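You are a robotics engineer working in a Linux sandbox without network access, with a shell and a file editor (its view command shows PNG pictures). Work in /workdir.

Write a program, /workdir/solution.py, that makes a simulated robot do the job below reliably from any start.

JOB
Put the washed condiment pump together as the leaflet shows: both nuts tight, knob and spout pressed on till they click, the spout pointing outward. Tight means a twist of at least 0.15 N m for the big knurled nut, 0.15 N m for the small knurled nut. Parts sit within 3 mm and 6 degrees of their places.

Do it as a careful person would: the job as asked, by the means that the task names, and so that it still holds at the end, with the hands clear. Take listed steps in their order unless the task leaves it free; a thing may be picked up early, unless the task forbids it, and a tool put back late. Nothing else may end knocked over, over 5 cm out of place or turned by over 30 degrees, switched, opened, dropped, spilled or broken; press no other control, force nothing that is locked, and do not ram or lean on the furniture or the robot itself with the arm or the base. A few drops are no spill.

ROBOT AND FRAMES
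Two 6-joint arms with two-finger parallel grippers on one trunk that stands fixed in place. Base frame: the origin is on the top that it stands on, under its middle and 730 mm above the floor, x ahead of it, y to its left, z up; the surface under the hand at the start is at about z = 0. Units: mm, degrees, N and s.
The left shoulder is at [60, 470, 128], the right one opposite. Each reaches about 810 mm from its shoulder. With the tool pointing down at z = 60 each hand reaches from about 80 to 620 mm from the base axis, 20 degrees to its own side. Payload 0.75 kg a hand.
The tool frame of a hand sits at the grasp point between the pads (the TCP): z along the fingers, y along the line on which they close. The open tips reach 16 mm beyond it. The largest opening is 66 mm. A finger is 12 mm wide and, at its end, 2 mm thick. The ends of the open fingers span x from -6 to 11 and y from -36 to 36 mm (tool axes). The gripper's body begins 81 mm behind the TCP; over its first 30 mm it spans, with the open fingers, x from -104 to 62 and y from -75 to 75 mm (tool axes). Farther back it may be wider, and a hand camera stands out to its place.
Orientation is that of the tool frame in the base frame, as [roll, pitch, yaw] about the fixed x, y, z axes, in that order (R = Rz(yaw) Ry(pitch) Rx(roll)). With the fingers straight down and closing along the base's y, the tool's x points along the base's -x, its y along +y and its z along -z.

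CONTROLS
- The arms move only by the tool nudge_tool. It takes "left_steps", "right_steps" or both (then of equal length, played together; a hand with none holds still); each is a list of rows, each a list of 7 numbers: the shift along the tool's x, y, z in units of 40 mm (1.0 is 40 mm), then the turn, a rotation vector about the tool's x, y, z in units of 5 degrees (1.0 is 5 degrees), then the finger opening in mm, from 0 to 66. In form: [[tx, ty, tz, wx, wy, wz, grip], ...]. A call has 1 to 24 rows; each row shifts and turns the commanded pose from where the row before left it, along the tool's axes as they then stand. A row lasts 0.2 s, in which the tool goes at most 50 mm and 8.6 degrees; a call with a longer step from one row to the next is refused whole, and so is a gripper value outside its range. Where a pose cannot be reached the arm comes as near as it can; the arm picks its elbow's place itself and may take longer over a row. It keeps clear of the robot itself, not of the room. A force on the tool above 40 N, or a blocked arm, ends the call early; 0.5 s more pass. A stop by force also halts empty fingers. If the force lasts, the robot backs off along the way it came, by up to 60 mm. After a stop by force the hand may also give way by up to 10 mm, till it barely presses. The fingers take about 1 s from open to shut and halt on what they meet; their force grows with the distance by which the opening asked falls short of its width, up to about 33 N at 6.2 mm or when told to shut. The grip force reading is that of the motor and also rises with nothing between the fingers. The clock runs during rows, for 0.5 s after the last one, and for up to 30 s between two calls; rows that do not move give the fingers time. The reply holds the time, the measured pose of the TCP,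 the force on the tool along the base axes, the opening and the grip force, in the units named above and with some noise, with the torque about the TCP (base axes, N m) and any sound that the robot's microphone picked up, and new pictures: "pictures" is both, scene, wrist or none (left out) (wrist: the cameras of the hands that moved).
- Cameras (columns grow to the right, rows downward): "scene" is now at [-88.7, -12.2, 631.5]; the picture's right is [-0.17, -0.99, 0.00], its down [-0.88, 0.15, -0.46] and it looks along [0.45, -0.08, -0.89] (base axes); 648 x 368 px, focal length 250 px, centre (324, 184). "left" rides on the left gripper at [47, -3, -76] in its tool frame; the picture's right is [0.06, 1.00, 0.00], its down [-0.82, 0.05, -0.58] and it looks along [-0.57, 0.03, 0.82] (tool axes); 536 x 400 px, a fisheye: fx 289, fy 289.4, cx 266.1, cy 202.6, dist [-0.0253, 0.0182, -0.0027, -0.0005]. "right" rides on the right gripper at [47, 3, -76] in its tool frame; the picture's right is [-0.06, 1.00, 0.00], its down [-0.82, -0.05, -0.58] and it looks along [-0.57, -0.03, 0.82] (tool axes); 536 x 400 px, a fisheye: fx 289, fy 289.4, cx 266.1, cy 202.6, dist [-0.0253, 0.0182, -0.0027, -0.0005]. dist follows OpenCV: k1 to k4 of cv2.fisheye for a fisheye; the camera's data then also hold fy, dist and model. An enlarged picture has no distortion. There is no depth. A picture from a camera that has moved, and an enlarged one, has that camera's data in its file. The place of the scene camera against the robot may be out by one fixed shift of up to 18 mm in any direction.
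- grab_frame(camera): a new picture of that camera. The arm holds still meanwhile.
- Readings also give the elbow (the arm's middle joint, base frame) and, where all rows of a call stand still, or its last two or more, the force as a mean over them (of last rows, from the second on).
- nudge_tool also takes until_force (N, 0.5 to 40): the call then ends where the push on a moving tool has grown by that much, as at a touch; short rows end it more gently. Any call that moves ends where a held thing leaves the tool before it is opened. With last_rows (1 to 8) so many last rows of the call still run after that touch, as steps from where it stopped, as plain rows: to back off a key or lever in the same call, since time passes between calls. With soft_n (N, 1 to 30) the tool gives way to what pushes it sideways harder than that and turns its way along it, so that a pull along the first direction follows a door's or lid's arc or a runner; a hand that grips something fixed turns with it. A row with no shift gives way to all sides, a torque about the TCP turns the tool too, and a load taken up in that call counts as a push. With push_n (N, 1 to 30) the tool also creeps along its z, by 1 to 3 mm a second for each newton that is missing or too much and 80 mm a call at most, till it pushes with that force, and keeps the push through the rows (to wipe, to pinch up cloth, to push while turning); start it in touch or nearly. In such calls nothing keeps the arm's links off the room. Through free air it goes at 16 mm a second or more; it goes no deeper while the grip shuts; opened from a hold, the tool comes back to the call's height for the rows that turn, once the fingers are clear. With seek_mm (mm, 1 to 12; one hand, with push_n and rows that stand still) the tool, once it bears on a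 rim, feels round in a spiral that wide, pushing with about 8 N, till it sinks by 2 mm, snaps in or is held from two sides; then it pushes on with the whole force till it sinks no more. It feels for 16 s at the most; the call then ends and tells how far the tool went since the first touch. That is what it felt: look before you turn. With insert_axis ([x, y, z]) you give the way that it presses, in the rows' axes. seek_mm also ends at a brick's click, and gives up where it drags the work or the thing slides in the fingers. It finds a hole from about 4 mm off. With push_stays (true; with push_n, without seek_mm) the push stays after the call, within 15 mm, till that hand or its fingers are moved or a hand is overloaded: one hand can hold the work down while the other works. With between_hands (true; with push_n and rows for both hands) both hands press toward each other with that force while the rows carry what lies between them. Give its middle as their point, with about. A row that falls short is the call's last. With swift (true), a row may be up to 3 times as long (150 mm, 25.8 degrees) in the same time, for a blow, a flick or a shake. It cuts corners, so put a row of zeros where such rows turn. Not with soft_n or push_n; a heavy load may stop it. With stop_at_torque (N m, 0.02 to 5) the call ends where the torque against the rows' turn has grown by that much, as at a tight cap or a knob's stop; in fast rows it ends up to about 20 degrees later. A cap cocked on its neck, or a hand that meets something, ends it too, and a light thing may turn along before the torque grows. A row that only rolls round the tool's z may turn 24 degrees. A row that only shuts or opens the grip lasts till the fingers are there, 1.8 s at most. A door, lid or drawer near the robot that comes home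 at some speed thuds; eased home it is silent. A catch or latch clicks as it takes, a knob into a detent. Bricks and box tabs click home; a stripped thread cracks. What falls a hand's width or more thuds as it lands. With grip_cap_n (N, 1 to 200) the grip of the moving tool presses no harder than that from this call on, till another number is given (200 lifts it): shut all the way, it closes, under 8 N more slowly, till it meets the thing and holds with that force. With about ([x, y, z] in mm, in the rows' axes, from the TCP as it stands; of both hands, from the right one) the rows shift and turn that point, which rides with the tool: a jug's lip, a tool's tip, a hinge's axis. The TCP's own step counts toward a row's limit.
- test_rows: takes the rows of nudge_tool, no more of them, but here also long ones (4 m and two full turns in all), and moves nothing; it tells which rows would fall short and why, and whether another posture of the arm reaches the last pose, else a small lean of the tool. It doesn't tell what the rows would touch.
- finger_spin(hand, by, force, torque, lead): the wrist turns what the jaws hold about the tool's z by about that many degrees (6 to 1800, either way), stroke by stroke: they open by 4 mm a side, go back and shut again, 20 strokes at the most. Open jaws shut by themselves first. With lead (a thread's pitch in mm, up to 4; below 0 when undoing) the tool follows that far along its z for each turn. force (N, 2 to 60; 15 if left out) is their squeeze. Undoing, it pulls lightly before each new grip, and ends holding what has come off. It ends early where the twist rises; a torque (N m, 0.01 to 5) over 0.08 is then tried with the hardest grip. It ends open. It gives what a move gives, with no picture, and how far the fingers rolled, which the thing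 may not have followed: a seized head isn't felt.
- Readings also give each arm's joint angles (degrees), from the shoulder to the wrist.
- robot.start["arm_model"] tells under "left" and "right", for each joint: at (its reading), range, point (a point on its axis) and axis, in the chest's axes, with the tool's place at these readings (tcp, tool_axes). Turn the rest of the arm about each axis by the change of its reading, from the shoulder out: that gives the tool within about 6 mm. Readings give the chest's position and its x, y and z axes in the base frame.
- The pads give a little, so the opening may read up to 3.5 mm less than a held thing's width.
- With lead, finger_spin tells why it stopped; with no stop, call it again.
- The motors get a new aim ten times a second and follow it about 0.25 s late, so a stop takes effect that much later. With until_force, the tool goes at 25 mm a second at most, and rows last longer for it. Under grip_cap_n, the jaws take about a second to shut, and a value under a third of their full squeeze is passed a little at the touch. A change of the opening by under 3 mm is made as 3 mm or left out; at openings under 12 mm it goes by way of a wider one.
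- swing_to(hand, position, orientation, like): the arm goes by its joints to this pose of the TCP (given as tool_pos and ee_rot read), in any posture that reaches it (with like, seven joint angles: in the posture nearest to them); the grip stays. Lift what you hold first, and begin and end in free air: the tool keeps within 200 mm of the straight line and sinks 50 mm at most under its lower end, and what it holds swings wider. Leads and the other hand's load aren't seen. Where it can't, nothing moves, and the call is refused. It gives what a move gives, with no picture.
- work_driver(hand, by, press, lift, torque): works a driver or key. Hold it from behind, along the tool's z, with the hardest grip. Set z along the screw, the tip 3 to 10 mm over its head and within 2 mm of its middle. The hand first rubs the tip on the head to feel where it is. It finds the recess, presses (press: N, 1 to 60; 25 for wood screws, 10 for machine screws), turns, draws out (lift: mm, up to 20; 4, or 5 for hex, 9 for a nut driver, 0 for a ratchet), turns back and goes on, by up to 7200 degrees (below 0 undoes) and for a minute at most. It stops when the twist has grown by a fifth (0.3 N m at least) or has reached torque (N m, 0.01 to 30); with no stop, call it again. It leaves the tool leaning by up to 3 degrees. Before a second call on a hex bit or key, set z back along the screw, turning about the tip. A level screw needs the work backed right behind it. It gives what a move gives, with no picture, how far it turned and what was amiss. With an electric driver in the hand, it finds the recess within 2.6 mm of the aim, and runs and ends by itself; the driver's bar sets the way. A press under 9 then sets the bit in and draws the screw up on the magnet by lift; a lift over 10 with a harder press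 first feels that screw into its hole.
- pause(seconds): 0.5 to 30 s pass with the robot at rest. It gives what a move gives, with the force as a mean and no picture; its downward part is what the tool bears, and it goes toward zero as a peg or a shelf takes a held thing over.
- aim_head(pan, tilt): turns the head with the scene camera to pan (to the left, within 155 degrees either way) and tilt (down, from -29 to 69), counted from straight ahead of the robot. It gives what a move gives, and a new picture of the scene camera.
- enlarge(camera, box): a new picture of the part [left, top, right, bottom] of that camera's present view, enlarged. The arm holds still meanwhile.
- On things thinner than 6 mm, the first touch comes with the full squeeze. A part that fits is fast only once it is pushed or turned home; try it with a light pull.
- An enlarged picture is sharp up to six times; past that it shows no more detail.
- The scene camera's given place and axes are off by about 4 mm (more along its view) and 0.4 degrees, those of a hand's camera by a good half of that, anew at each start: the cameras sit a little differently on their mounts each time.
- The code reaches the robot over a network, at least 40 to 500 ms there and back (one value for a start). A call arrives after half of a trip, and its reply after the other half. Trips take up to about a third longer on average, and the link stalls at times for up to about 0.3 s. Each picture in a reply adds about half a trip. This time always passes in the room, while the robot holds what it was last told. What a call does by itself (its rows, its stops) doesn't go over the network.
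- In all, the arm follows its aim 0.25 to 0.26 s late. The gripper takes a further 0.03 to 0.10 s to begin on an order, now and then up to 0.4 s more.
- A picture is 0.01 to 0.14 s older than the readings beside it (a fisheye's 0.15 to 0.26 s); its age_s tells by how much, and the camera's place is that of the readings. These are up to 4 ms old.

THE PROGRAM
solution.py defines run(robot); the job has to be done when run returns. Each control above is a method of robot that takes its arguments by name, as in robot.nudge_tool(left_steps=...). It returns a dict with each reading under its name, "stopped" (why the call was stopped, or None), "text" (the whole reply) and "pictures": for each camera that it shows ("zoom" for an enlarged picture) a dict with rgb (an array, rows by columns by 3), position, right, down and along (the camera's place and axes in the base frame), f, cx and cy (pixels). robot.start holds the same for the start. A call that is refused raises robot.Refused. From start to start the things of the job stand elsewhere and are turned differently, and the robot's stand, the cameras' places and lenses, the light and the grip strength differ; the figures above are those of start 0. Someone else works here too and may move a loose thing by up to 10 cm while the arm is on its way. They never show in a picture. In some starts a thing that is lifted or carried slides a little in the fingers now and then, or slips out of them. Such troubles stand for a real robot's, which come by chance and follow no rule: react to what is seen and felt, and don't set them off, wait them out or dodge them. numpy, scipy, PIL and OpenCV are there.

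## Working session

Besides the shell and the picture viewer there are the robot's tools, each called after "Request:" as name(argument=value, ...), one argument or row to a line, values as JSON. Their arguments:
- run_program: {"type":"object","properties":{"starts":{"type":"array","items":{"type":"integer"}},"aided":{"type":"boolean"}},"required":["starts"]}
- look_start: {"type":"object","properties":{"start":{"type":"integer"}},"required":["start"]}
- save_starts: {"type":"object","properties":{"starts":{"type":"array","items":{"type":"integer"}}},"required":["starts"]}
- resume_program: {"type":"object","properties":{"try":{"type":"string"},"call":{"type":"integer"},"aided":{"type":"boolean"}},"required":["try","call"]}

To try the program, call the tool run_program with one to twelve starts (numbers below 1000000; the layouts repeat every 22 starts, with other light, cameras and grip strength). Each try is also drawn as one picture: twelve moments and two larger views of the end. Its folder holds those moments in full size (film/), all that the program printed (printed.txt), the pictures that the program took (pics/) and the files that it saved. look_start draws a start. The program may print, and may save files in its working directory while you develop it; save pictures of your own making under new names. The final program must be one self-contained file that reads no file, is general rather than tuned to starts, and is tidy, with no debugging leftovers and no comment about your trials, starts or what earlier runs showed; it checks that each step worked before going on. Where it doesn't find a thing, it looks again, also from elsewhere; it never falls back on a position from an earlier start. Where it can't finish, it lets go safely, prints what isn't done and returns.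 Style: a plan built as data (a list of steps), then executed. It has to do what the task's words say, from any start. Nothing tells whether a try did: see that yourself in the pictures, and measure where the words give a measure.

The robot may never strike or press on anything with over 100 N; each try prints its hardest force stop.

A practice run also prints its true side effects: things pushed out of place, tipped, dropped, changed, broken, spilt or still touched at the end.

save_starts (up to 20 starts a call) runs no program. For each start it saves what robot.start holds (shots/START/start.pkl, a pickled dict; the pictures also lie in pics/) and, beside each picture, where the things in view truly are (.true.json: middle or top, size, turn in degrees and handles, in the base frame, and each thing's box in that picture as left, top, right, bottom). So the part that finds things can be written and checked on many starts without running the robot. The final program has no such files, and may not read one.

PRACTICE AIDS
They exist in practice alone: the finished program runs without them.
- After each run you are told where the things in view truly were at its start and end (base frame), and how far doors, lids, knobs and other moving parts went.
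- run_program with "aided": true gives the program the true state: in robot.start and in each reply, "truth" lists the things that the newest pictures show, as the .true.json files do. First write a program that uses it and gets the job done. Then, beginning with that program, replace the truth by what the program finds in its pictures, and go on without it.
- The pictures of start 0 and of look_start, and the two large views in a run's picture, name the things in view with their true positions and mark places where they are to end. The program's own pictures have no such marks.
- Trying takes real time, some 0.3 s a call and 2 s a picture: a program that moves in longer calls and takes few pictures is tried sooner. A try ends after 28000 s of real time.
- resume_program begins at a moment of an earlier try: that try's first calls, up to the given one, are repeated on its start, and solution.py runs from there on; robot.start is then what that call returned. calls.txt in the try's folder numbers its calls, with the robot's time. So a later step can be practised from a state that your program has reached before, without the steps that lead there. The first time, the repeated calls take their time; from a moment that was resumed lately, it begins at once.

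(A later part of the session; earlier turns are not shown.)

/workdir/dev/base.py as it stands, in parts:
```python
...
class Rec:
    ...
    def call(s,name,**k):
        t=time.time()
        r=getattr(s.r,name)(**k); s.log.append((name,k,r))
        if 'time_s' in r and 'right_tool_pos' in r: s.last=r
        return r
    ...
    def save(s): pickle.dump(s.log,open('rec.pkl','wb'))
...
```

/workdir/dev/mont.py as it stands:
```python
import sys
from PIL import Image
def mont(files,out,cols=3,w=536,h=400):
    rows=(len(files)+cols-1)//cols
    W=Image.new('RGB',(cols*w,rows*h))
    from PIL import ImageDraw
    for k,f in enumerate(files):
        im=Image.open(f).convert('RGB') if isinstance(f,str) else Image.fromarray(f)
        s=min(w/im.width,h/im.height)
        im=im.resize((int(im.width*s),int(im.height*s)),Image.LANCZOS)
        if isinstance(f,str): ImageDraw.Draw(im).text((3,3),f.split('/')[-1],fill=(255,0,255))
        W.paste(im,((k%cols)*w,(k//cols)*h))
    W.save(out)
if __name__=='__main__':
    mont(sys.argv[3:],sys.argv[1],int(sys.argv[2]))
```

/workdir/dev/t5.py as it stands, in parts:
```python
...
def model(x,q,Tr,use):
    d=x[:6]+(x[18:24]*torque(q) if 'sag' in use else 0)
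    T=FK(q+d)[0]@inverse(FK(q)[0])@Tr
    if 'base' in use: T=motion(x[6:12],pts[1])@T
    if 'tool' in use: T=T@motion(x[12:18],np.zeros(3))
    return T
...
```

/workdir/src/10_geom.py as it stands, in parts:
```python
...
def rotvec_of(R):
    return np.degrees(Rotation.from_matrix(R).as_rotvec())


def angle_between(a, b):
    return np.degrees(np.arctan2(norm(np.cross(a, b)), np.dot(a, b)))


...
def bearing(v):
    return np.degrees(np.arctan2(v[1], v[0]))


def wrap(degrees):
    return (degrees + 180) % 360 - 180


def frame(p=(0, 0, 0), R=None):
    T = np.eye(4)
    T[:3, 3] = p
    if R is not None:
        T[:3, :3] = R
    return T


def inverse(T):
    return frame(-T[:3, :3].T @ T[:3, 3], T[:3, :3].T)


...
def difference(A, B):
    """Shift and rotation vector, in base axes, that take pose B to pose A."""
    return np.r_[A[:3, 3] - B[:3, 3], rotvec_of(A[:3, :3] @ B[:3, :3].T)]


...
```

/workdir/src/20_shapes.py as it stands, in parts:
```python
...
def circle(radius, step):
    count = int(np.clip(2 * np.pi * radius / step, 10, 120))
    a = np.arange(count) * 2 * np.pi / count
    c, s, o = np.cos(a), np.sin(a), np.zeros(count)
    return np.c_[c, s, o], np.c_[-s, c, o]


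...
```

```bash
cd /workdir; python - <<'E'
import pickle
L=pickle.load(open('runs/005_start0/rec.pkl','rb'))
print(L[0][2]['arm_model']['left'])
E
cat > src/40_chain.py <<'E'
# ---------------------------------------------------------------------------
# Kinematics of an arm: waist, shoulder, elbow, forearm roll, wrist, wrist roll.
# ---------------------------------------------------------------------------

JOINTS = [0, 1, 3, 4, 5, 6]
JOINT_AXES = np.array([Z, Y, Y, Z, Y, Z])
DOWN = np.diag([-1.0, 1.0, -1.0])


def hinge(axis, degrees):
    c, s = np.cos(np.radians(degrees)), np.sin(np.radians(degrees))
    return np.array([[c, -s, 0], [s, c, 0], [0, 0, 1]] if axis[2] else [[c, 0, s], [0, 1, 0], [-s, 0, c]])


class Chain:
    def __init__(self, model, chest):
        at, axes, points = (np.array(model[key], float)[JOINTS] for key in ("at", "axis", "point"))
        shoulder, elbow, wrist = points[[1, 2, 4]]
        self.signs = np.ones(6)
        R = np.eye(3)
        for j, axis in enumerate(JOINT_AXES):
            self.signs[j] = np.sign(axes[j] @ R @ axis)
            R = R @ hinge(axis, self.signs[j] * at[j])
            if j == 1:
                upper = R.T @ (elbow - shoulder) * (1, 0, 1)
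        self.shoulder = shoulder + chest[2] * Z
        self.links = np.array([0 * Z, upper, 0 * Z, norm(wrist - elbow) * Z, 0 * Z, norm(model["tcp"] - wrist) * Z])
        self.low, self.high = np.sort(np.array(model["range"])[JOINTS] * self.signs[:, None]).T

    def skeleton(self, q):
        """The joints' places and axes, and the tool's pose."""
        p, R, places, axes = self.shoulder, np.eye(3), [], []
        for axis, angle, link in zip(JOINT_AXES, q, self.links):
            R = R @ hinge(axis, angle)
            places.append(p)
            axes.append(R @ axis)
            p = p + R @ link
        return np.array(places), np.array(axes), frame(p, R)

    def pose(self, q):
        return self.skeleton(q)[2]

    def jacobian(self, q):
        places, axes, T = self.skeleton(q)
        return np.vstack([np.radians(np.cross(axes, T[:3, 3] - places)).T, axes.T])

    def postures(self, T):
        """The joint angles that reach a pose with the elbow up: one set for each side of the wrist."""
        w = T[:3, 3] - T[:3, :3] @ self.links[5] - self.shoulder
        a, b, c = norm(self.links[1]), self.links[3, 2], norm(w)
        if not abs(a - b) + 20 < c < a + b - 2:
            return []
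        lean = np.degrees(np.arctan2(np.hypot(*w[:2]), w[2]))
        upper = lean - np.degrees(np.arccos((a * a + c * c - b * b) / (2 * a * c)))
        fore = lean + np.degrees(np.arccos((b * b + c * c - a * a) / (2 * b * c)))
        shoulder = upper - angle_between(self.links[1], Z)
        R = (hinge(Z, bearing(w)) @ hinge(Y, fore)).T @ T[:3, :3]
        roll, bend, spin = bearing(R[:, 2]), angle_between(R[:, 2], Z), bearing(R[2] * (-1, 1, 1))
        arm = bearing(w), shoulder, fore - shoulder
        return [vec(*arm, roll, bend, spin), vec(*arm, wrap(roll + 180), -bend, wrap(spin + 180))]

    def room(self, q):
        """Degrees left to the nearest joint limit."""
        return np.minimum(q - self.low, self.high - q).min()
E
cat > dev/t8.py <<'E'
from lib import *
L=pickle.load(open('/workdir/runs/005_start0/rec.pkl','rb'))
s=L[0][2]
def toolT(r,h): return frame(r[h+'_tool_pos'],Rotation.from_euler('xyz',r[h+'_ee_rot'],degrees=True).as_matrix())
for h in('left','right'):
    C=Chain(s['arm_model'][h],s['chest position']); print(C.signs,C.shoulder,C.links,C.low,C.high)
    for n,k,r in L[::6]:
        if h+'_tool_pos' in r:
            q=np.array(r[h+'_joint angles'])[JOINTS]*C.signs
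            print(difference(C.pose(q),toolT(r,h)),C.postures(toolT(r,h))[0]-q)
E
cd dev; python t8.py
```

```text
{'at': [0.15, -3.8, 0.0, 99.23, -0.18, 85.39, 0.08], 'range': [[-175.0, 175.0], [-104.0, 70.0], [0.0, 0.0], [2.0, 178.0], [-175.0, 175.0], [-105.0, 126.0], [-175.0, 175.0]], 'point': [[60.0, 470.0, -48.0], [60.0, 470.0, 0.0], [60.0, 470.0, 0.0], [99.6, 469.9, 303.3], [298.7, 469.4, 284.4], [398.2, 469.1, 274.9], [396.7, 469.4, 170.2]], 'axis': [[0.0, 0.0, -1.0], [0.0026, 1.0, 0.0], [0.0, 0.0, 0.0], [0.0026, 1.0, 0.0], [-0.9955, 0.0026, 0.0947], [0.0029, 1.0, 0.0031], [0.0143, -0.0032, 0.9999]], 'slides': [False, False, False, False, False, False, False], 'tcp': [395.4, 469.7, 75.2], 'tool_axes': [[-0.9999, 0.0006, 0.0135], [0.0007, 1.0, 0.0031], [-0.0135, 0.0032, -0.9999]]}
[-1.  1.  1. -1.  1. -1.] [ 60. 470. 128.] [[  0.     0.     0.  ]
 [ 59.61   0.   300.01]
 [  0.     0.     0.  ]
 [  0.     0.   299.95]
 [  0.     0.     0.  ]
 [  0.     0.   199.72]] [-175. -104.    2. -175. -105. -175.] [175.  70. 178. 175. 126. 175.]
[ 0.33 -0.28  0.07  0.   -0.   -0.12] [ 0.05 -0.06  0.08 -0.   -0.02 -0.07]
[-0.07  0.51 -0.34  0.    0.1  -0.02] [-0.09 -0.06 -0.   -0.   -0.04 -0.1 ]
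[ 0.28  0.16 -0.25  0.   -0.   -0.01] [-0.03 -0.06  0.02 -0.    0.04 -0.03]
[ 0.38  0.06 -0.15  0.   -0.   -0.01] [-0.01 -0.07  0.05 -0.    0.02 -0.02]
[-0.05  0.06 -0.08  0.    0.1  -0.01] [-0.01 -0.06  0.05 -0.   -0.09 -0.02]
[-0.05  0.06 -0.18  0.    0.1  -0.01] [-0.01 -0.06  0.03 -0.   -0.07 -0.02]
[-0.05  0.06 -0.18  0.    0.1  -0.01] [-0.01 -0.06  0.03 -0.   -0.07 -0.02]
[-0.05  0.06 -0.18  0.    0.1  -0.01] [-0.01 -0.06  0.03 -0.   -0.07 -0.02]
[-0.05  0.06 -0.28  0.    0.1  -0.01] [-0.01 -0.06  0.01 -0.   -0.05 -0.02]
[-0.05  0.06 -0.28 -0.    0.1  -0.11] [-0.01 -0.06  0.01 -0.   -0.05 -0.12]
[-0.05  0.06 -0.28 -0.    0.1  -0.11] [-0.01 -0.06  0.01 -0.   -0.05 -0.12]
[-0.05 -0.28 -0.28  0.    0.1  -0.1 ] [ 0.05 -0.06  0.01 -0.   -0.05 -0.05]
[-0.05 -0.28 -0.28  0.    0.1  -0.1 ] [ 0.05 -0.06  0.01 -0.   -0.05 -0.05]
[-0.05 -0.28 -0.28  0.    0.1  -0.1 ] [ 0.05 -0.06  0.01 -0.   -0.05 -0.05]
[-0.05 -0.28 -0.28  0.    0.1  -0.1 ] [ 0.05 -0.06  0.01 -0.   -0.05 -0.05]
[-0.05 -0.28 -0.28  0.    0.1  -0.1 ] [ 0.05 -0.06  0.01 -0.   -0.05 -0.05]
[-0.05 -0.28 -0.28  0.    0.1  -0.1 ] [ 0.05 -0.06  0.01 -0.   -0.05 -0.05]
[1. 1. 1. 1. 1. 1.] [  60. -470.  128.] [[  0.     0.     0.  ]
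 [ 59.61  -0.   300.03]
 [  0.     0.     0.  ]
 [  0.     0.   300.  ]
 [  0.     0.     0.  ]
 [  0.     0.   199.81]] [-175. -104.    2. -175. -105. -175.] [175.  70. 178. 175. 126. 175.]
[-0.19  0.01 -0.26  0.01  0.03  0.07] [-0.    0.03 -0.07 -0.02  0.02  0.06]
[-0.05  0.12  0.1   0.06 -0.01  0.09] [-0.    0.02 -0.   -0.03  0.03  0.09]
[ 0.14 -0.34 -0.22 -0.05  0.09 -0.03] [ 0.07 -0.04  0.   -0.03 -0.06  0.04]
[ 0.15 -0.33 -0.34 -0.09  0.06 -0.01] [ 0.04 -0.05 -0.01  0.02 -0.05  0.03]
[ 0.02  0.33  0.44  0.15 -0.1   0.  ] [-0.02  0.07 -0.01 -0.02  0.11 -0.02]
[-0.32  0.07 -0.15 -0.02  0.12  0.07] [-0.   -0.04  0.02 -0.08 -0.08  0.07]
[-0.32 -0.14  0.15 -0.04  0.06  0.08] [-0.02  0.01 -0.    0.   -0.09  0.03]
[ 0.17 -0.2   0.38 -0.05 -0.    0.  ] [ 0.03  0.01  0.06 -0.   -0.09  0.09]
[-0.02 -0.   -0.14  0.06 -0.04 -0.02] [-0.01  0.06 -0.12  0.01  0.13 -0.03]
[-0.09  0.33  0.37  0.   -0.    0.1 ] [-0.02 -0.07  0.19  0.   -0.12  0.08]
[-0.09  0.25  0.12  0.05  0.02  0.  ] [-0.02  0.01  0.02 -0.06 -0.01 -0.01]
[ 0.29 -0.04  0.09  0.03 -0.08 -0.02] [ 0.02  0.01  0.01  0.    0.07 -0.01]
[-0.3  -0.01 -0.1   0.01  0.07  0.09] [-0.    0.01 -0.03 -0.06 -0.01  0.09]
[-0.57  0.19 -0.52 -0.04  0.2   0.09] [-0.02 -0.07 -0.01 -0.13 -0.07  0.08]
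[ 0.1   0.01 -0.09 -0.01  0.14 -0.01] [ 0.07 -0.08  0.08 -0.1  -0.1   0.07]
[-0.32 -0.13  0.11  0.04  0.11  0.09] [ 0.04  0.03 -0.02 -0.11 -0.06  0.14]
[-0.19 -0.44 -0.11  0.02  0.11 -0.01] [ 0.07  0.05 -0.08 -0.09 -0.03  0.07]
```

```bash
cd /workdir; cat > dev/arm0.py <<'E'
from lib import *
from base import Rec
def toolT(r,h): return frame(r[h+'_tool_pos'],Rotation.from_euler('xyz',r[h+'_ee_rot'],degrees=True).as_matrix())
class A0:
    def __init__(s,R,h):
        s.R=R; s.h=h; st=R.r.start; s.C=Chain(st['arm_model'][h],st['chest position']); s.cmd=toolT(st,h); s.grip=min(66,st[h+'_width']); s.qc=s.q()
    def q(s):
        r=s.R.last; q=np.array(r[s.h+'_joint angles'])[JOINTS]*s.C.signs
        J=s.C.jacobian(q); w=1/vec(.07,.07,.07,.05,.05,.05); d=difference(toolT(r,s.h),s.C.pose(q))
        A=J*w[:,None]
        return q+np.linalg.solve(A.T@A+np.eye(6)/.05**2,A.T@(d*w))
    def rows(s,qs):
        rows=[]
        for q in qs:
            N=s.C.pose(q); d=inverse(s.cmd)@N; s.cmd=N; s.qc=q
            rows.append([*map(float,d[:3,3]/40),*map(float,rotvec_of(d[:3,:3])/5),float(s.grip)])
        return rows
    def play(s,qs,**k):
        rows=s.rows(qs)
        while rows:
            r=s.R.call('nudge_tool',**{s.h+'_steps':rows[:24]},**k); rows=rows[24:]
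        return r
    def path(s,q,mm=25,deg=5):
        q0=s.qc; P=[s.C.pose(q0+(q-q0)*t) for t in np.linspace(0,1,11)]
        D=np.array([difference(a,b) for a,b in zip(P,P[1:])])
        n=int(np.ceil(max(norm(D[:,:3],axis=1).max()*10/mm,norm(D[:,3:],axis=1).max()*10/deg,1e-3)))
        return [q0+(q-q0)*(i+1)/n for i in range(n)]
    def ik(s,T): return min(s.C.postures(T),key=lambda q:np.abs(q-s.qc).sum())
    def go(s,T,**k): return s.play(s.path(s.ik(T)),**k)
    def tau(s,key=None):
        r=s.R.last; J=s.C.jacobian(s.q())
        return np.degrees(J[:3].T@np.array(r[s.h+(key or '_ft_force')]))/1000+J[3:].T@np.array(r[s.h+'_moment'])
E
cat > solution.py <<'E'
import sys; sys.path.insert(0,'/workdir/dev')
from arm0 import *
def run(robot):
    R=Rec(robot); A=A0(R,'right'); rng=np.random.default_rng(0); t0=time.time()
    def st(tag,q=None):
        q=A.qc if q is None else q
        R.p('%-8s'%tag,A.q()-q,difference(A.C.pose(A.q()),A.C.pose(q))[:3],A.tau(),R.last['time_s'],round(time.time()-t0,1))
    base=frame((330,-200,260),DOWN)
    A.go(base); q0=A.qc
    for k in range(2):
      for sg in (1,-1):
        d=sg*vec(1,1,-1 if k else 1,1,1,1)*4
        A.play(A.path(q0+d)); A.play(A.path(q0)); st('move')
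        for t in (2,4,8,16): R.call('pause',seconds=t); st('pause%d'%t)
    for amp,n,rep in((0.8,12,2),(0.8,24,1),(0.6,12,2),(1.2,12,2)):
        for i in range(4):
            A.play(A.path(q0+rng.normal(size=6)*4)); A.play(A.path(q0))
            qs=[q0+amp*(1-(j+1)/n)*(-1)**j*np.ones(6)*vec(1,1,-1,1,1,1) for j in range(n) for _ in range(rep)]
            A.play(qs); st('d%.1f/%d'%(amp,n))
    R.save()
E
```

```text
(no output)
```

Request:
run_program(
  starts=[0],
  aided=true,
)

```text
start 0: the program ran to its end; ended at 262 s after 73 calls; force stops 0; side effects: none; picture: runs/010_start0/film.png
truly, at the start (base frame, mm): pump body middle [364.0, -208.0, 64.0], turned -5.0 degrees; inlet ball middle [406.0, -9.0, 18.0], turned 36.0 degrees; outlet ball middle [464.0, -43.0, 7.0], turned -135.0 degrees; spring middle [428.0, 75.0, 37.0], turned -17.0 degrees; plunger middle [116.0, 1.0, 49.0], turned -24.0 degrees; cover plate middle [451.0, -407.0, 24.0], turned -91.0 degrees; portion collar middle [267.0, -455.0, 16.0], turned 30.0 degrees; portion collar middle [467.0, -265.0, 8.0], turned 19.0 degrees; big knurled nut middle [231.0, -126.0, 11.0], turned -151.0 degrees; small knurled nut middle [331.0, -313.0, 15.0], turned -177.0 degrees; plunger knob middle [213.0, -224.0, 13.0], turned 66.0 degrees; pump spout middle [511.0, 121.0, 17.0], turned 95.0 degrees; divider middle [334.0, 380.0, 36.0], turned -90.0 degrees; dispenser lid middle [439.0, 540.0, 18.0], turned -90.0 degrees; divider middle [334.0, 347.0, 36.0], turned -90.0 degrees; label dispenser middle [304.0, 540.0, 35.0], turned -90.0 degrees
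truly, at the end (base frame, mm): pump body middle [364.0, -208.0, 64.0], turned -5.0 degrees; inlet ball middle [406.0, -9.0, 18.0], turned 36.0 degrees; outlet ball middle [464.0, -43.0, 7.0], turned -135.0 degrees; spring middle [428.0, 75.0, 37.0], turned -17.0 degrees; plunger middle [116.0, 1.0, 49.0], turned -24.0 degrees; cover plate middle [451.0, -407.0, 24.0], turned -91.0 degrees; portion collar middle [267.0, -455.0, 16.0], turned 30.0 degrees; portion collar middle [467.0, -265.0, 8.0], turned 19.0 degrees; big knurled nut middle [231.0, -126.0, 11.0], turned -151.0 degrees; small knurled nut middle [331.0, -313.0, 15.0], turned -177.0 degrees; plunger knob middle [213.0, -224.0, 13.0], turned 66.0 degrees; pump spout middle [511.0, 121.0, 17.0], turned 95.0 degrees; divider middle [334.0, 380.0, 36.0], turned -90.0 degrees; dispenser lid middle [439.0, 540.0, 18.0], turned -90.0 degrees; divider middle [334.0, 347.0, 36.0], turned -90.0 degrees; label dispenser middle [304.0, 540.0, 35.0], turned -90.0 degrees
```

```bash
cd /workdir/runs; cat $(ls -d 0*_start0 | tail -1)/log.txt
```

```text
move     [ 0.33  1.47 -0.43 -0.22  0.96  0.44] [-0.19  1.88 -7.5 ] [ 0.08  1.3   0.72  0.1  -0.12  0.03] 5.2 2.6
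pause2   [ 0.3   1.41 -0.61 -0.19  0.95  0.43] [ 0.19  2.08 -6.23] [-0.07  0.71  0.51  0.06  0.05  0.04] 7.7 3.9
pause4   [ 0.32  1.33 -0.73 -0.22  0.97  0.44] [ 0.22  2.19 -5.1 ] [-0.14  1.09  0.22 -0.   -0.4  -0.03] 12.3 5.7
pause8   [ 0.3   1.15 -0.82 -0.23  0.91  0.43] [ 0.41  2.1  -3.41] [-0.2   0.67 -0.16 -0.06 -0.44  0.03] 20.9 9.4
pause16  [ 0.23  0.97 -0.87 -0.23  0.86  0.4 ] [ 0.69  1.68 -1.92] [ 0.28  0.05 -0.62  0.17 -0.48 -0.01] 37.5 16.2
move     [-0.2   0.02 -0.93 -0.28  0.08 -0.57] [3.32 0.01 4.7 ] [-0.03 -0.85 -0.8  -0.09 -0.28 -0.  ] 39.8 17.9
pause2   [-0.22  0.16 -0.62 -0.24  0.3  -0.48] [ 2.4  -0.9   2.19] [-0.26  0.26  0.61 -0.1   0.18  0.04] 42.4 19.1
pause4   [-0.17  0.22 -0.64 -0.23  0.4  -0.45] [ 2.02 -0.71  1.88] [-0.37  0.18  0.94 -0.15  0.47  0.01] 47.0 21.1
pause8   [-0.14  0.31 -0.71 -0.22  0.49 -0.49] [ 1.91 -0.48  1.6 ] [-0.06  0.07  0.56 -0.    0.31  0.  ] 55.5 25.3
pause16  [-0.12  0.43 -0.73 -0.21  0.55 -0.48] [ 1.91 -0.29  0.91] [-0.02 -0.    0.38 -0.03  0.26 -0.06] 72.1 33.6
move     [ 0.37  1.42 -1.03 -0.12  0.89  0.62] [ 0.71  3.61 -4.2 ] [-0.04 -0.13 -2.17  0.02 -1.41  0.02] 74.1 35.1
pause2   [ 0.4   1.18 -0.62 -0.32  0.48  0.43] [ 0.8   3.09 -4.7 ] [-0.24  0.09 -1.7  -0.12 -1.22 -0.02] 76.7 36.3
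pause4   [ 0.43  1.08 -0.53 -0.34  0.45  0.44] [ 0.51  2.88 -4.49] [ 0.06  0.17 -1.44  0.06 -1.09 -0.02] 81.2 38.3
pause8   [ 0.45  0.95 -0.45 -0.39  0.41  0.45] [ 0.22  2.58 -3.99] [ 0.12  0.37 -0.69  0.11 -0.71  0.01] 89.8 42.3
pause16  [ 0.46  0.75 -0.42 -0.41  0.38  0.46] [-0.09  2.3  -2.8 ] [ 0.11  0.3  -0.36  0.1  -0.41 -0.01] 106.4 49.6
move     [ 0.12 -0.36  0.65 -0.5  -0.06 -0.02] [-1.1 -2.4 -1. ] [-0.12  0.64  2.24 -0.13  1.17  0.01] 108.4 50.9
pause2   [ 0.13 -0.28  0.48 -0.48  0.01  0.04] [-0.88 -2.   -0.61] [-0.34  0.34  1.77 -0.23  1.   -0.04] 111.0 52.1
pause4   [ 0.14 -0.21  0.43 -0.48 -0.    0.04] [-0.67 -1.71 -0.79] [ 0.21 -0.02  0.53  0.05  0.37  0.  ] 115.5 54.0
pause8   [ 0.16 -0.17  0.39 -0.5  -0.    0.05] [-0.59 -1.49 -0.9 ] [0.52 0.26 0.8  0.23 0.44 0.02] 124.1 57.7
pause16  [ 0.16 -0.1   0.37 -0.45 -0.03  0.05] [-0.48 -1.19 -1.3 ] [-0.06 -0.06  0.17 -0.    0.14  0.01] 140.7 64.7
d0.8/12  [ 0.11  0.32  0.11 -0.23  0.02  0.04] [ 0.3   0.18 -2.71] [-0.48  0.44  0.3  -0.33 -0.17 -0.01] 147.6 69.0
d0.8/12  [ 0.18  0.42  0.11 -0.24  0.08  0.12] [ 0.02  0.52 -3.39] [-0.25  0.41  0.35 -0.18 -0.12 -0.02] 155.1 73.1
d0.8/12  [ 0.16  0.65 -0.1  -0.42  0.18  0.  ] [ 1.1   0.52 -3.79] [-0.15  0.26 -0.73 -0.07 -0.71 -0.01] 163.5 77.5
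d0.8/12  [ 0.15  0.47  0.18 -0.4   0.06  0.  ] [ 0.51 -0.01 -4.09] [-0.28 -0.08 -1.3  -0.11 -0.76 -0.02] 170.9 81.3
d0.8/24  [ 0.07  0.42 -0.15 -0.22  0.37 -0.13] [ 0.29 -0.18 -2.01] [0.13 0.55 1.22 0.   0.59 0.  ] 178.3 85.0
d0.8/24  [-0.05  0.39 -0.23 -0.23  0.29 -0.14] [ 1.17 -0.39 -1.41] [-0.23  0.03  0.71 -0.16  0.6   0.01] 185.6 88.7
d0.8/24  [ 0.08  0.37 -0.02 -0.29 -0.05 -0.18] [ 1.1   0.4  -2.39] [ 0.16 -0.04  0.36  0.13  0.2   0.  ] 193.4 92.7
d0.8/24  [ 0.12  0.79 -0.19 -0.19  0.31 -0.15] [ 0.79  0.96 -4.3 ] [-0.37  0.28 -0.3  -0.2  -0.22  0.04] 201.3 97.3
d0.6/12  [-0.13  1.01 -0.38 -0.16  0.31 -0.48] [ 2.62  0.63 -4.79] [-0.29  0.29 -1.54 -0.17 -1.18 -0.  ] 209.0 102.2
d0.6/12  [ 0.07  0.85 -0.32 -0.12  0.06 -0.17] [ 1.81  1.9  -3.99] [ 0.13 -0.12 -1.41  0.05 -0.99  0.01] 216.4 106.3
d0.6/12  [ 0.12  0.52 -0.38 -0.32  0.4   0.04] [ 0.84  0.41 -1.49] [ 0.17  0.09 -0.12  0.05 -0.06  0.02] 223.7 110.8
d0.6/12  [ 0.07  0.99 -0.52 -0.21  0.34 -0.28] [ 1.99  1.6  -3.88] [-0.48 -0.03 -0.89 -0.31 -0.65  0.02] 231.6 115.1
d1.2/12  [-0.01  0.85 -0.51 -0.24  0.26  0.03] [ 2.41  1.11 -3.08] [ 0.25 -0.19 -2.14  0.05 -1.41  0.  ] 238.9 119.5
d1.2/12  [-0.14  0.6  -0.54 -0.22  0.15 -0.38] [ 2.88  0.49 -1.2 ] [ 0.04 -0.11 -0.01 -0.08  0.15 -0.01] 246.7 123.6
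d1.2/12  [-0.12  0.57 -0.12 -0.3   0.26 -0.38] [ 1.8  -0.8  -3.19] [ 0.1   0.4   1.61 -0.01  0.84  0.  ] 254.6 128.3
d1.2/12  [ 0.06  0.59 -0.32 -0.22  0.19 -0.18] [ 1.39  0.9  -2.3 ] [-0.03  0.82  2.03 -0.05  0.92  0.06] 262.0 132.8
```

```bash
cd /workdir; cat > solution.py <<'E'
import sys; sys.path.insert(0,'/workdir/dev')
from arm0 import *
def run(robot):
    R=Rec(robot); A=A0(R,'right'); rng=np.random.default_rng(0); t0=time.time()
    def st(tag,q=None):
        q=A.qc if q is None else q
        R.p('%-8s'%tag,A.q()-q,difference(A.C.pose(A.q()),A.C.pose(q))[:3],R.last['right_ft_force'],R.last['time_s'])
    base=frame((330,-200,260),DOWN)
    A.go(base); q0=A.qc
    def oneshot(d):
        p=A.path(q0+d); A.play(p+[p[-1]]+p[-2::-1]+[q0])
    for d in (vec(4,4,4,4,4,4),vec(4,4,-4,4,4,4),-vec(4,4,4,4,4,4),-vec(4,4,-4,4,4,4)):
        for i in range(3): oneshot(d); st('one')
    d=vec(4,4,4,4,4,4)
    for i in range(4): A.play(A.path(q0+d)); A.play(A.path(q0)); st('two')
    for i in range(2): oneshot(d); st('one')
    for sg in (1,-1,1):
        A.play(A.path(q0+sg*d))
        r=R.call('swing_to',hand='right',position=[330,-200,260],orientation=[180,0,180]); A.cmd=base; A.qc=q0; st('swing')
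        oneshot(d); st('one')
    R.p(r['text'][:300])
    R.save()
E
```

```text
(no output)
```

Request:
run_program(
  starts=[0],
  aided=true,
)

```text
start 0: the program ran to its end; ended at 50 s after 32 calls; force stops 0; side effects: none; picture: runs/011_start0/film.png
truly, at the start (base frame, mm): pump body middle [364.0, -208.0, 64.0], turned -5.0 degrees; inlet ball middle [406.0, -9.0, 18.0], turned 36.0 degrees; outlet ball middle [464.0, -43.0, 7.0], turned -135.0 degrees; spring middle [428.0, 75.0, 37.0], turned -17.0 degrees; plunger middle [116.0, 1.0, 49.0], turned -24.0 degrees; cover plate middle [451.0, -407.0, 24.0], turned -91.0 degrees; portion collar middle [267.0, -455.0, 16.0], turned 30.0 degrees; portion collar middle [467.0, -265.0, 8.0], turned 19.0 degrees; big knurled nut middle [231.0, -126.0, 11.0], turned -151.0 degrees; small knurled nut middle [331.0, -313.0, 15.0], turned -177.0 degrees; plunger knob middle [213.0, -224.0, 13.0], turned 66.0 degrees; pump spout middle [511.0, 121.0, 17.0], turned 95.0 degrees; divider middle [334.0, 380.0, 36.0], turned -90.0 degrees; dispenser lid middle [439.0, 540.0, 18.0], turned -90.0 degrees; divider middle [334.0, 347.0, 36.0], turned -90.0 degrees; label dispenser middle [304.0, 540.0, 35.0], turned -90.0 degrees
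truly, at the end (base frame, mm): pump body middle [364.0, -208.0, 64.0], turned -5.0 degrees; inlet ball middle [406.0, -9.0, 18.0], turned 36.0 degrees; outlet ball middle [464.0, -43.0, 7.0], turned -135.0 degrees; spring middle [428.0, 75.0, 37.0], turned -17.0 degrees; plunger middle [116.0, 1.0, 49.0], turned -24.0 degrees; cover plate middle [451.0, -407.0, 24.0], turned -91.0 degrees; portion collar middle [267.0, -455.0, 16.0], turned 30.0 degrees; portion collar middle [467.0, -265.0, 8.0], turned 19.0 degrees; big knurled nut middle [231.0, -126.0, 11.0], turned -151.0 degrees; small knurled nut middle [331.0, -313.0, 15.0], turned -177.0 degrees; plunger knob middle [213.0, -224.0, 13.0], turned 66.0 degrees; pump spout middle [511.0, 121.0, 17.0], turned 95.0 degrees; divider middle [334.0, 380.0, 36.0], turned -90.0 degrees; dispenser lid middle [439.0, 540.0, 18.0], turned -90.0 degrees; divider middle [334.0, 347.0, 36.0], turned -90.0 degrees; label dispenser middle [304.0, 540.0, 35.0], turned -90.0 degrees
```

```bash
cd /workdir/runs; cat $(ls -d 0*_start0 | tail -1)/log.txt
```

```text
one      [ 0.09  0.92  0.38 -0.2   0.78  0.03] [-1.18 -1.29 -8.  ] [1.9, 1.4, -2.8] 4.8
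one      [ 0.31  1.16  0.12 -0.33  0.51  0.08] [-0.32  0.99 -8.3 ] [1.7, 2.0, -1.6] 6.8
one      [ 0.1   1.37  0.16 -0.12  0.46 -0.16] [ 0.5   0.89 -9.9 ] [1.6, 1.3, -2.5] 8.8
one      [-0.11  1.01 -0.28 -0.2   0.27 -0.37] [ 2.53  0.52 -5.28] [5.2, 6.4, 3.3] 10.4
one      [ 0.38  1.57 -1.   -0.24  0.57  0.12] [ 1.91  4.31 -5.39] [6.1, 6.1, 3.4] 12.0
one      [ 0.17  1.23 -0.49 -0.25  0.58  0.02] [ 1.32  1.72 -5.68] [6.4, 5.0, 3.3] 13.7
one      [-0.07 -0.6   0.06 -0.4  -0.01 -0.36] [ 0.22 -2.4   3.69] [0.5, 0.3, 2.0] 15.7
one      [ 0.09 -0.16  0.07 -0.54 -0.45 -0.19] [ 1.6  -0.19  0.71] [-0.2, -0.7, 2.1] 17.7
one      [ 0.14 -0.15 -0.52 -0.31  0.18  0.15] [0.42 0.28 3.7 ] [-0.3, -0.6, 0.2] 19.8
one      [-0.13 -0.48  1.06 -0.42 -0.31 -0.09] [-0.5  -3.79 -2.31] [-4.6, -5.1, -4.0] 21.3
one      [-0.02 -0.35  0.64 -0.53 -0.1  -0.04] [-0.2  -3.01 -0.99] [-3.8, -4.9, -4.3] 22.9
one      [ 0.18 -0.19  0.8  -0.59 -0.42  0.11] [-0.28 -1.48 -2.89] [-4.5, -5.2, -4.1] 24.6
two      [ 0.2   0.86  0.91 -0.29  0.2   0.03] [ -1.28  -0.79 -10.39] [1.3, 2.5, -1.8] 27.0
two      [ 0.26  1.03  0.5  -0.09  0.4   0.42] [-1.39  0.62 -9.4 ] [0.6, 0.9, -1.6] 29.3
two      [ 0.3   1.37  0.07 -0.02  0.47  0.34] [-0.5   2.19 -9.5 ] [1.2, 1.0, -2.5] 31.8
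two      [ 0.16  1.28 -0.11 -0.34  0.71 -0.  ] [ 0.59  0.41 -7.91] [0.8, 2.1, -1.7] 34.2
one      [-0.17  1.23  0.32 -0.15  0.57 -0.3 ] [ 1.03 -1.28 -9.78] [2.1, 0.9, -2.5] 36.2
one      [ 0.14  0.86  0.7  -0.31  0.46  0.19] [-1.11 -1.28 -9.28] [0.6, 0.5, -2.6] 38.2
swing    [ 0.18  1.48  0.86 -0.03  0.27  0.12] [ -0.91   0.59 -14.2 ] [1.0, 1.3, -2.0] 40.2
one      [ 0.11  1.64  0.65  0.05  0.38 -0.11] [ -0.4    0.89 -14.21] [0.5, 1.5, -2.1] 42.2
swing    [-0.02  0.13 -0.01 -0.21 -0.19 -0.27] [ 1.31  0.11 -0.8 ] [1.4, 0.8, 2.0] 44.2
one      [-0.02  1.79  0.74  0.26  0.11 -0.16] [  0.39   1.48 -15.69] [0.2, -0.1, -3.1] 46.2
swing    [0.04 1.44 0.83 0.04 0.26 0.11] [ -0.42   0.1  -13.81] [1.0, 1.5, -2.3] 48.3
one      [0.15 1.37 1.17 0.04 0.15 0.21] [ -1.51   0.1  -15.1 ] [0.0, 0.3, -2.1] 50.3
time_s: 48.3
left_tool_pos: [394.9, 469.7, 203.1]
left_ee_rot: [179.9, -0.7, 180.0]
left_ft_force: [0.4, 0.1, 0.5]
left_moment: [0.01, 0.05, -0.01]
left_width: 66.0
left_gripper_force: 0.1
left_joint angles: [0.1, -3.9, 0.0, 99.4, -0.1, 85.3, 0.1]
left_elbow: [98.9, 469.9, 431.0]
right_tool_pos: [32
```

```bash
cd /workdir; cat > solution.py <<'E'
import sys; sys.path.insert(0,'/workdir/dev')
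from arm0 import *
def run(robot):
    R=Rec(robot); A=A0(R,'right'); out=[]
    for p in ((330,-200,200),(450,-150,200)):
        base=frame(p,DOWN)
        A.go(frame((p[0],p[1],280),DOWN)); A.go(base); q0=A.qc; q=q0
        for sg,n in ((-1,12),(1,18),(-1,18),(1,12)):
            for i in range(n):
                q=q+sg*0.15*vec(1,1,-1,1,1,1); A.play([q]); out.append(np.r_[q-q0,A.q()-q0,R.last['right_ft_force'],R.last['time_s']])
    np.save('loop.npy',out)
E
cat > dev/plot.py <<'E'
import numpy as np, cv2
def plot(series,w=420,h=260,title=''):
    im=np.full((h,w,3),255,np.uint8)
    allp=np.vstack([np.c_[x,y] for x,y in series]); lo=allp.min(0); hi=allp.max(0)+1e-9
    f=lambda x,y:(np.c_[(np.array(x)-lo[0])/(hi[0]-lo[0])*(w-50)+40,h-20-(np.array(y)-lo[1])/(hi[1]-lo[1])*(h-40)]).astype(np.int32)
    cols=[(200,0,0),(0,0,220),(0,140,0),(150,0,150),(0,150,150),(90,90,90)]
    for (x,y),c in zip(series,cols*5):
        P=f(x,y); cv2.polylines(im,[P],False,c,1,cv2.LINE_AA)
        for p in P: cv2.circle(im,tuple(map(int,p)),2,c,-1)
    for t,p in((f'{lo[1]:.2f}',(0,h-20)),(f'{hi[1]:.2f}',(0,20)),(f'{lo[0]:.2f}',(40,h-4)),(f'{hi[0]:.2f}',(w-45,h-4)),(title,(w//2-30,12))): cv2.putText(im,t,p,0,0.4,(0,0,0),1)
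    return im
E
```

```text
(no output)
```

Request:
run_program(
  starts=[0,5],
  aided=true,
)

```text
start 0: the program crashed; ended at 51 s after 62 calls; force stops 0; side effects: none; picture: runs/012_start0/film.png
truly, at the start (base frame, mm): pump body middle [364.0, -208.0, 64.0], turned -5.0 degrees; inlet ball middle [406.0, -9.0, 18.0], turned 36.0 degrees; outlet ball middle [464.0, -43.0, 7.0], turned -135.0 degrees; spring middle [428.0, 75.0, 37.0], turned -17.0 degrees; plunger middle [116.0, 1.0, 49.0], turned -24.0 degrees; cover plate middle [451.0, -407.0, 24.0], turned -91.0 degrees; portion collar middle [267.0, -455.0, 16.0], turned 30.0 degrees; portion collar middle [467.0, -265.0, 8.0], turned 19.0 degrees; big knurled nut middle [231.0, -126.0, 11.0], turned -151.0 degrees; small knurled nut middle [331.0, -313.0, 15.0], turned -177.0 degrees; plunger knob middle [213.0, -224.0, 13.0], turned 66.0 degrees; pump spout middle [511.0, 121.0, 17.0], turned 95.0 degrees; divider middle [334.0, 380.0, 36.0], turned -90.0 degrees; dispenser lid middle [439.0, 540.0, 18.0], turned -90.0 degrees; divider middle [334.0, 347.0, 36.0], turned -90.0 degrees; label dispenser middle [304.0, 540.0, 35.0], turned -90.0 degrees
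truly, at the end (base frame, mm): pump body middle [364.0, -208.0, 64.0], turned -5.0 degrees; inlet ball middle [406.0, -9.0, 18.0], turned 36.0 degrees; outlet ball middle [464.0, -43.0, 7.0], turned -135.0 degrees; spring middle [428.0, 75.0, 37.0], turned -17.0 degrees; plunger middle [116.0, 1.0, 49.0], turned -24.0 degrees; cover plate middle [451.0, -407.0, 24.0], turned -91.0 degrees; portion collar middle [267.0, -455.0, 16.0], turned 30.0 degrees; portion collar middle [467.0, -265.0, 8.0], turned 19.0 degrees; big knurled nut middle [231.0, -126.0, 11.0], turned -151.0 degrees; small knurled nut middle [331.0, -313.0, 15.0], turned -177.0 degrees; plunger knob middle [213.0, -224.0, 13.0], turned 66.0 degrees; pump spout middle [511.0, 121.0, 17.0], turned 95.0 degrees; divider middle [334.0, 380.0, 36.0], turned -90.0 degrees; dispenser lid middle [439.0, 540.0, 18.0], turned -90.0 degrees; divider middle [334.0, 347.0, 36.0], turned -90.0 degrees; label dispenser middle [304.0, 540.0, 35.0], turned -90.0 degrees
Traceback (most recent call last):
  File "solution.py", line 7, in run
    A.go(frame((p[0],p[1],280),DOWN)); A.go(base); q0=A.qc; q=q0
    ~~~~^^^^^^^^^^^^^^^^^^^^^^^^^^^^^
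  File "/workdir/dev/arm0.py", line 29, in go
    def go(s,T,**k): return s.play(s.path(s.ik(T)),**k)
                                          ~~~~^^^
  File "/workdir/dev/arm0.py", line 28, in ik
    def ik(s,T): return min(s.C.postures(T),key=lambda q:np.abs(q-s.qc).sum())
                        ~~~^^^^^^^^^^^^^^^^^^^^^^^^^^^^^^^^^^^^^^^^^^^^^^^^^^^
ValueError: min() iterable argument is empty

start 5: the program crashed; ended at 50 s after 62 calls; force stops 0; side effects: none; picture: runs/012_start5/film.png
truly, at the start (base frame, mm): pump body middle [360.0, -182.0, 64.0], turned 160.0 degrees; inlet ball middle [291.0, 115.0, 18.0], turned -104.0 degrees; spring middle [307.0, -82.0, 29.0], turned -144.0 degrees; plunger middle [170.0, -130.0, 49.0], turned 74.0 degrees; cover plate middle [417.0, -376.0, 24.0], turned -88.0 degrees; portion collar middle [175.0, -343.0, 8.0], turned 110.0 degrees; portion collar middle [190.0, -394.0, 8.0], turned -81.0 degrees; big knurled nut middle [211.0, -457.0, 15.0], turned -48.0 degrees; small knurled nut middle [183.0, -195.0, 7.0], turned -49.0 degrees; plunger knob middle [347.0, -499.0, 13.0], turned -154.0 degrees; pump spout middle [288.0, -1.0, 19.0], turned -116.0 degrees; divider middle [334.0, 379.0, 36.0], turned -90.0 degrees; dispenser lid middle [439.0, 540.0, 18.0], turned -90.0 degrees; divider middle [334.0, 346.0, 36.0], turned -90.0 degrees; drying board middle [343.0, -378.0, 10.0], turned -88.0 degrees; label dispenser middle [304.0, 540.0, 35.0], turned -90.0 degrees
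truly, at the end (base frame, mm): pump body middle [360.0, -182.0, 64.0], turned 160.0 degrees; inlet ball middle [291.0, 115.0, 18.0], turned -104.0 degrees; outlet ball middle [161.0, 51.0, 7.0], turned 84.0 degrees; spring middle [307.0, -82.0, 29.0], turned -144.0 degrees; plunger middle [170.0, -130.0, 49.0], turned 74.0 degrees; cover plate middle [417.0, -376.0, 24.0], turned -88.0 degrees; portion collar middle [175.0, -343.0, 8.0], turned 110.0 degrees; portion collar middle [190.0, -394.0, 8.0], turned -81.0 degrees; big knurled nut middle [211.0, -457.0, 15.0], turned -48.0 degrees; small knurled nut middle [183.0, -195.0, 7.0], turned -49.0 degrees; plunger knob middle [347.0, -499.0, 13.0], turned -154.0 degrees; pump spout middle [288.0, -1.0, 19.0], turned -116.0 degrees; divider middle [334.0, 379.0, 36.0], turned -90.0 degrees; dispenser lid middle [439.0, 540.0, 18.0], turned -90.0 degrees; divider middle [334.0, 346.0, 36.0], turned -90.0 degrees; drying board middle [343.0, -378.0, 10.0], turned -88.0 degrees
Traceback (most recent call last):
  File "solution.py", line 7, in run
    A.go(frame((p[0],p[1],280),DOWN)); A.go(base); q0=A.qc; q=q0
    ~~~~^^^^^^^^^^^^^^^^^^^^^^^^^^^^^
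  File "/workdir/dev/arm0.py", line 29, in go
    def go(s,T,**k): return s.play(s.path(s.ik(T)),**k)
                                          ~~~~^^^
  File "/workdir/dev/arm0.py", line 28, in ik
    def ik(s,T): return min(s.C.postures(T),key=lambda q:np.abs(q-s.qc).sum())
                        ~~~^^^^^^^^^^^^^^^^^^^^^^^^^^^^^^^^^^^^^^^^^^^^^^^^^^^
ValueError: min() iterable argument is empty
```

```bash
cd /workdir/dev; python - <<'E'
from plot import *; from mont import mont; import glob
D=[np.load(f) for f in sorted(glob.glob('../runs/012_*/loop.npy'))]
ims=[plot([(np.arange(60),(d[k:k+60,j]-d[k:k+60,6+j])) for d in D for k in (0,60)],title='j%d'%j) for j in range(6)]
mont(ims,'../pics/a.png',3,420,260)
E
```

```text
Traceback (most recent call last):
  File "<stdin>", line 3, in <module>
  File "/workdir/dev/plot.py", line 4, in plot
    allp=np.vstack([np.c_[x,y] for x,y in series]); lo=allp.min(0); hi=allp.max(0)+1e-9
ValueError: need at least one array to concatenate
```

View /workdir/pics/a.png

```text
The path /workdir/pics/a.png does not exist. Please provide a valid path.
```

```bash
cd /workdir; sed -i 's/A.go(frame((p\[0\],p\[1\],280),DOWN)); //; s/(450,-150,200)/(450,-170,200)/' solution.py
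```

```text
(no output)
```

Request:
run_program(
  starts=[0,5],
  aided=true,
)

```text
start 0: the program ran to its end; ended at 99 s after 122 calls; force stops 0; side effects: none; picture: runs/013_start0/film.png
truly, at the start (base frame, mm): pump body middle [364.0, -208.0, 64.0], turned -5.0 degrees; inlet ball middle [406.0, -9.0, 18.0], turned 36.0 degrees; outlet ball middle [464.0, -43.0, 7.0], turned -135.0 degrees; spring middle [428.0, 75.0, 37.0], turned -17.0 degrees; plunger middle [116.0, 1.0, 49.0], turned -24.0 degrees; cover plate middle [451.0, -407.0, 24.0], turned -91.0 degrees; portion collar middle [267.0, -455.0, 16.0], turned 30.0 degrees; portion collar middle [467.0, -265.0, 8.0], turned 19.0 degrees; big knurled nut middle [231.0, -126.0, 11.0], turned -151.0 degrees; small knurled nut middle [331.0, -313.0, 15.0], turned -177.0 degrees; plunger knob middle [213.0, -224.0, 13.0], turned 66.0 degrees; pump spout middle [511.0, 121.0, 17.0], turned 95.0 degrees; divider middle [334.0, 380.0, 36.0], turned -90.0 degrees; dispenser lid middle [439.0, 540.0, 18.0], turned -90.0 degrees; divider middle [334.0, 347.0, 36.0], turned -90.0 degrees; label dispenser middle [304.0, 540.0, 35.0], turned -90.0 degrees
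truly, at the end (base frame, mm): pump body middle [364.0, -208.0, 64.0], turned -5.0 degrees; inlet ball middle [406.0, -9.0, 18.0], turned 36.0 degrees; outlet ball middle [464.0, -43.0, 7.0], turned -135.0 degrees; spring middle [428.0, 75.0, 37.0], turned -17.0 degrees; plunger middle [116.0, 1.0, 49.0], turned -24.0 degrees; cover plate middle [451.0, -407.0, 24.0], turned -91.0 degrees; portion collar middle [267.0, -455.0, 16.0], turned 30.0 degrees; portion collar middle [467.0, -265.0, 8.0], turned 19.0 degrees; big knurled nut middle [231.0, -126.0, 11.0], turned -151.0 degrees; small knurled nut middle [331.0, -313.0, 15.0], turned -177.0 degrees; plunger knob middle [213.0, -224.0, 13.0], turned 66.0 degrees; pump spout middle [511.0, 121.0, 17.0], turned 95.0 degrees; leaflet middle [608.0, -170.0, 133.0], turned -90.0 degrees; divider middle [334.0, 380.0, 36.0], turned -90.0 degrees; dispenser lid middle [439.0, 540.0, 18.0], turned -90.0 degrees; divider middle [334.0, 347.0, 36.0], turned -90.0 degrees

start 5: the program ran to its end; ended at 97 s after 122 calls; force stops 0; side effects: none; picture: runs/013_start5/film.png
truly, at the start (base frame, mm): pump body middle [360.0, -182.0, 64.0], turned 160.0 degrees; inlet ball middle [291.0, 115.0, 18.0], turned -104.0 degrees; spring middle [307.0, -82.0, 29.0], turned -144.0 degrees; plunger middle [170.0, -130.0, 49.0], turned 74.0 degrees; cover plate middle [417.0, -376.0, 24.0], turned -88.0 degrees; portion collar middle [175.0, -343.0, 8.0], turned 110.0 degrees; portion collar middle [190.0, -394.0, 8.0], turned -81.0 degrees; big knurled nut middle [211.0, -457.0, 15.0], turned -48.0 degrees; small knurled nut middle [183.0, -195.0, 7.0], turned -49.0 degrees; plunger knob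 middle [347.0, -499.0, 13.0], turned -154.0 degrees; pump spout middle [288.0, -1.0, 19.0], turned -116.0 degrees; divider middle [334.0, 379.0, 36.0], turned -90.0 degrees; dispenser lid middle [439.0, 540.0, 18.0], turned -90.0 degrees; divider middle [334.0, 346.0, 36.0], turned -90.0 degrees; drying board middle [343.0, -378.0, 10.0], turned -88.0 degrees; label dispenser middle [304.0, 540.0, 35.0], turned -90.0 degrees
truly, at the end (base frame, mm): pump body middle [360.0, -182.0, 64.0], turned 160.0 degrees; inlet ball middle [291.0, 115.0, 18.0], turned -104.0 degrees; spring middle [307.0, -82.0, 29.0], turned -144.0 degrees; plunger middle [170.0, -130.0, 49.0], turned 74.0 degrees; cover plate middle [417.0, -376.0, 24.0], turned -88.0 degrees; portion collar middle [175.0, -343.0, 8.0], turned 110.0 degrees; portion collar middle [190.0, -394.0, 8.0], turned -81.0 degrees; big knurled nut middle [211.0, -457.0, 15.0], turned -48.0 degrees; small knurled nut middle [183.0, -195.0, 7.0], turned -49.0 degrees; plunger knob middle [347.0, -499.0, 13.0], turned -154.0 degrees; pump spout middle [288.0, -1.0, 19.0], turned -116.0 degrees; leaflet middle [592.0, -71.0, 133.0], turned -89.0 degrees; divider middle [334.0, 379.0, 36.0], turned -90.0 degrees; dispenser lid middle [439.0, 540.0, 18.0], turned -90.0 degrees; divider middle [334.0, 346.0, 36.0], turned -90.0 degrees; label dispenser middle [304.0, 540.0, 35.0], turned -90.0 degrees
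```

```bash
cd /workdir/dev; python - <<'E'
from plot import *; from mont import mont; import glob
D=[np.load(f) for f in sorted(glob.glob('../runs/013_*/loop.npy'))]
ims=[plot([(np.arange(60),(d[k:k+60,j]-d[k:k+60,6+j])) for d in D for k in (0,60)],title='j%d'%j) for j in range(6)]
mont(ims,'../pics/a.png',3,420,260)
E
```

```text
(no output)
```

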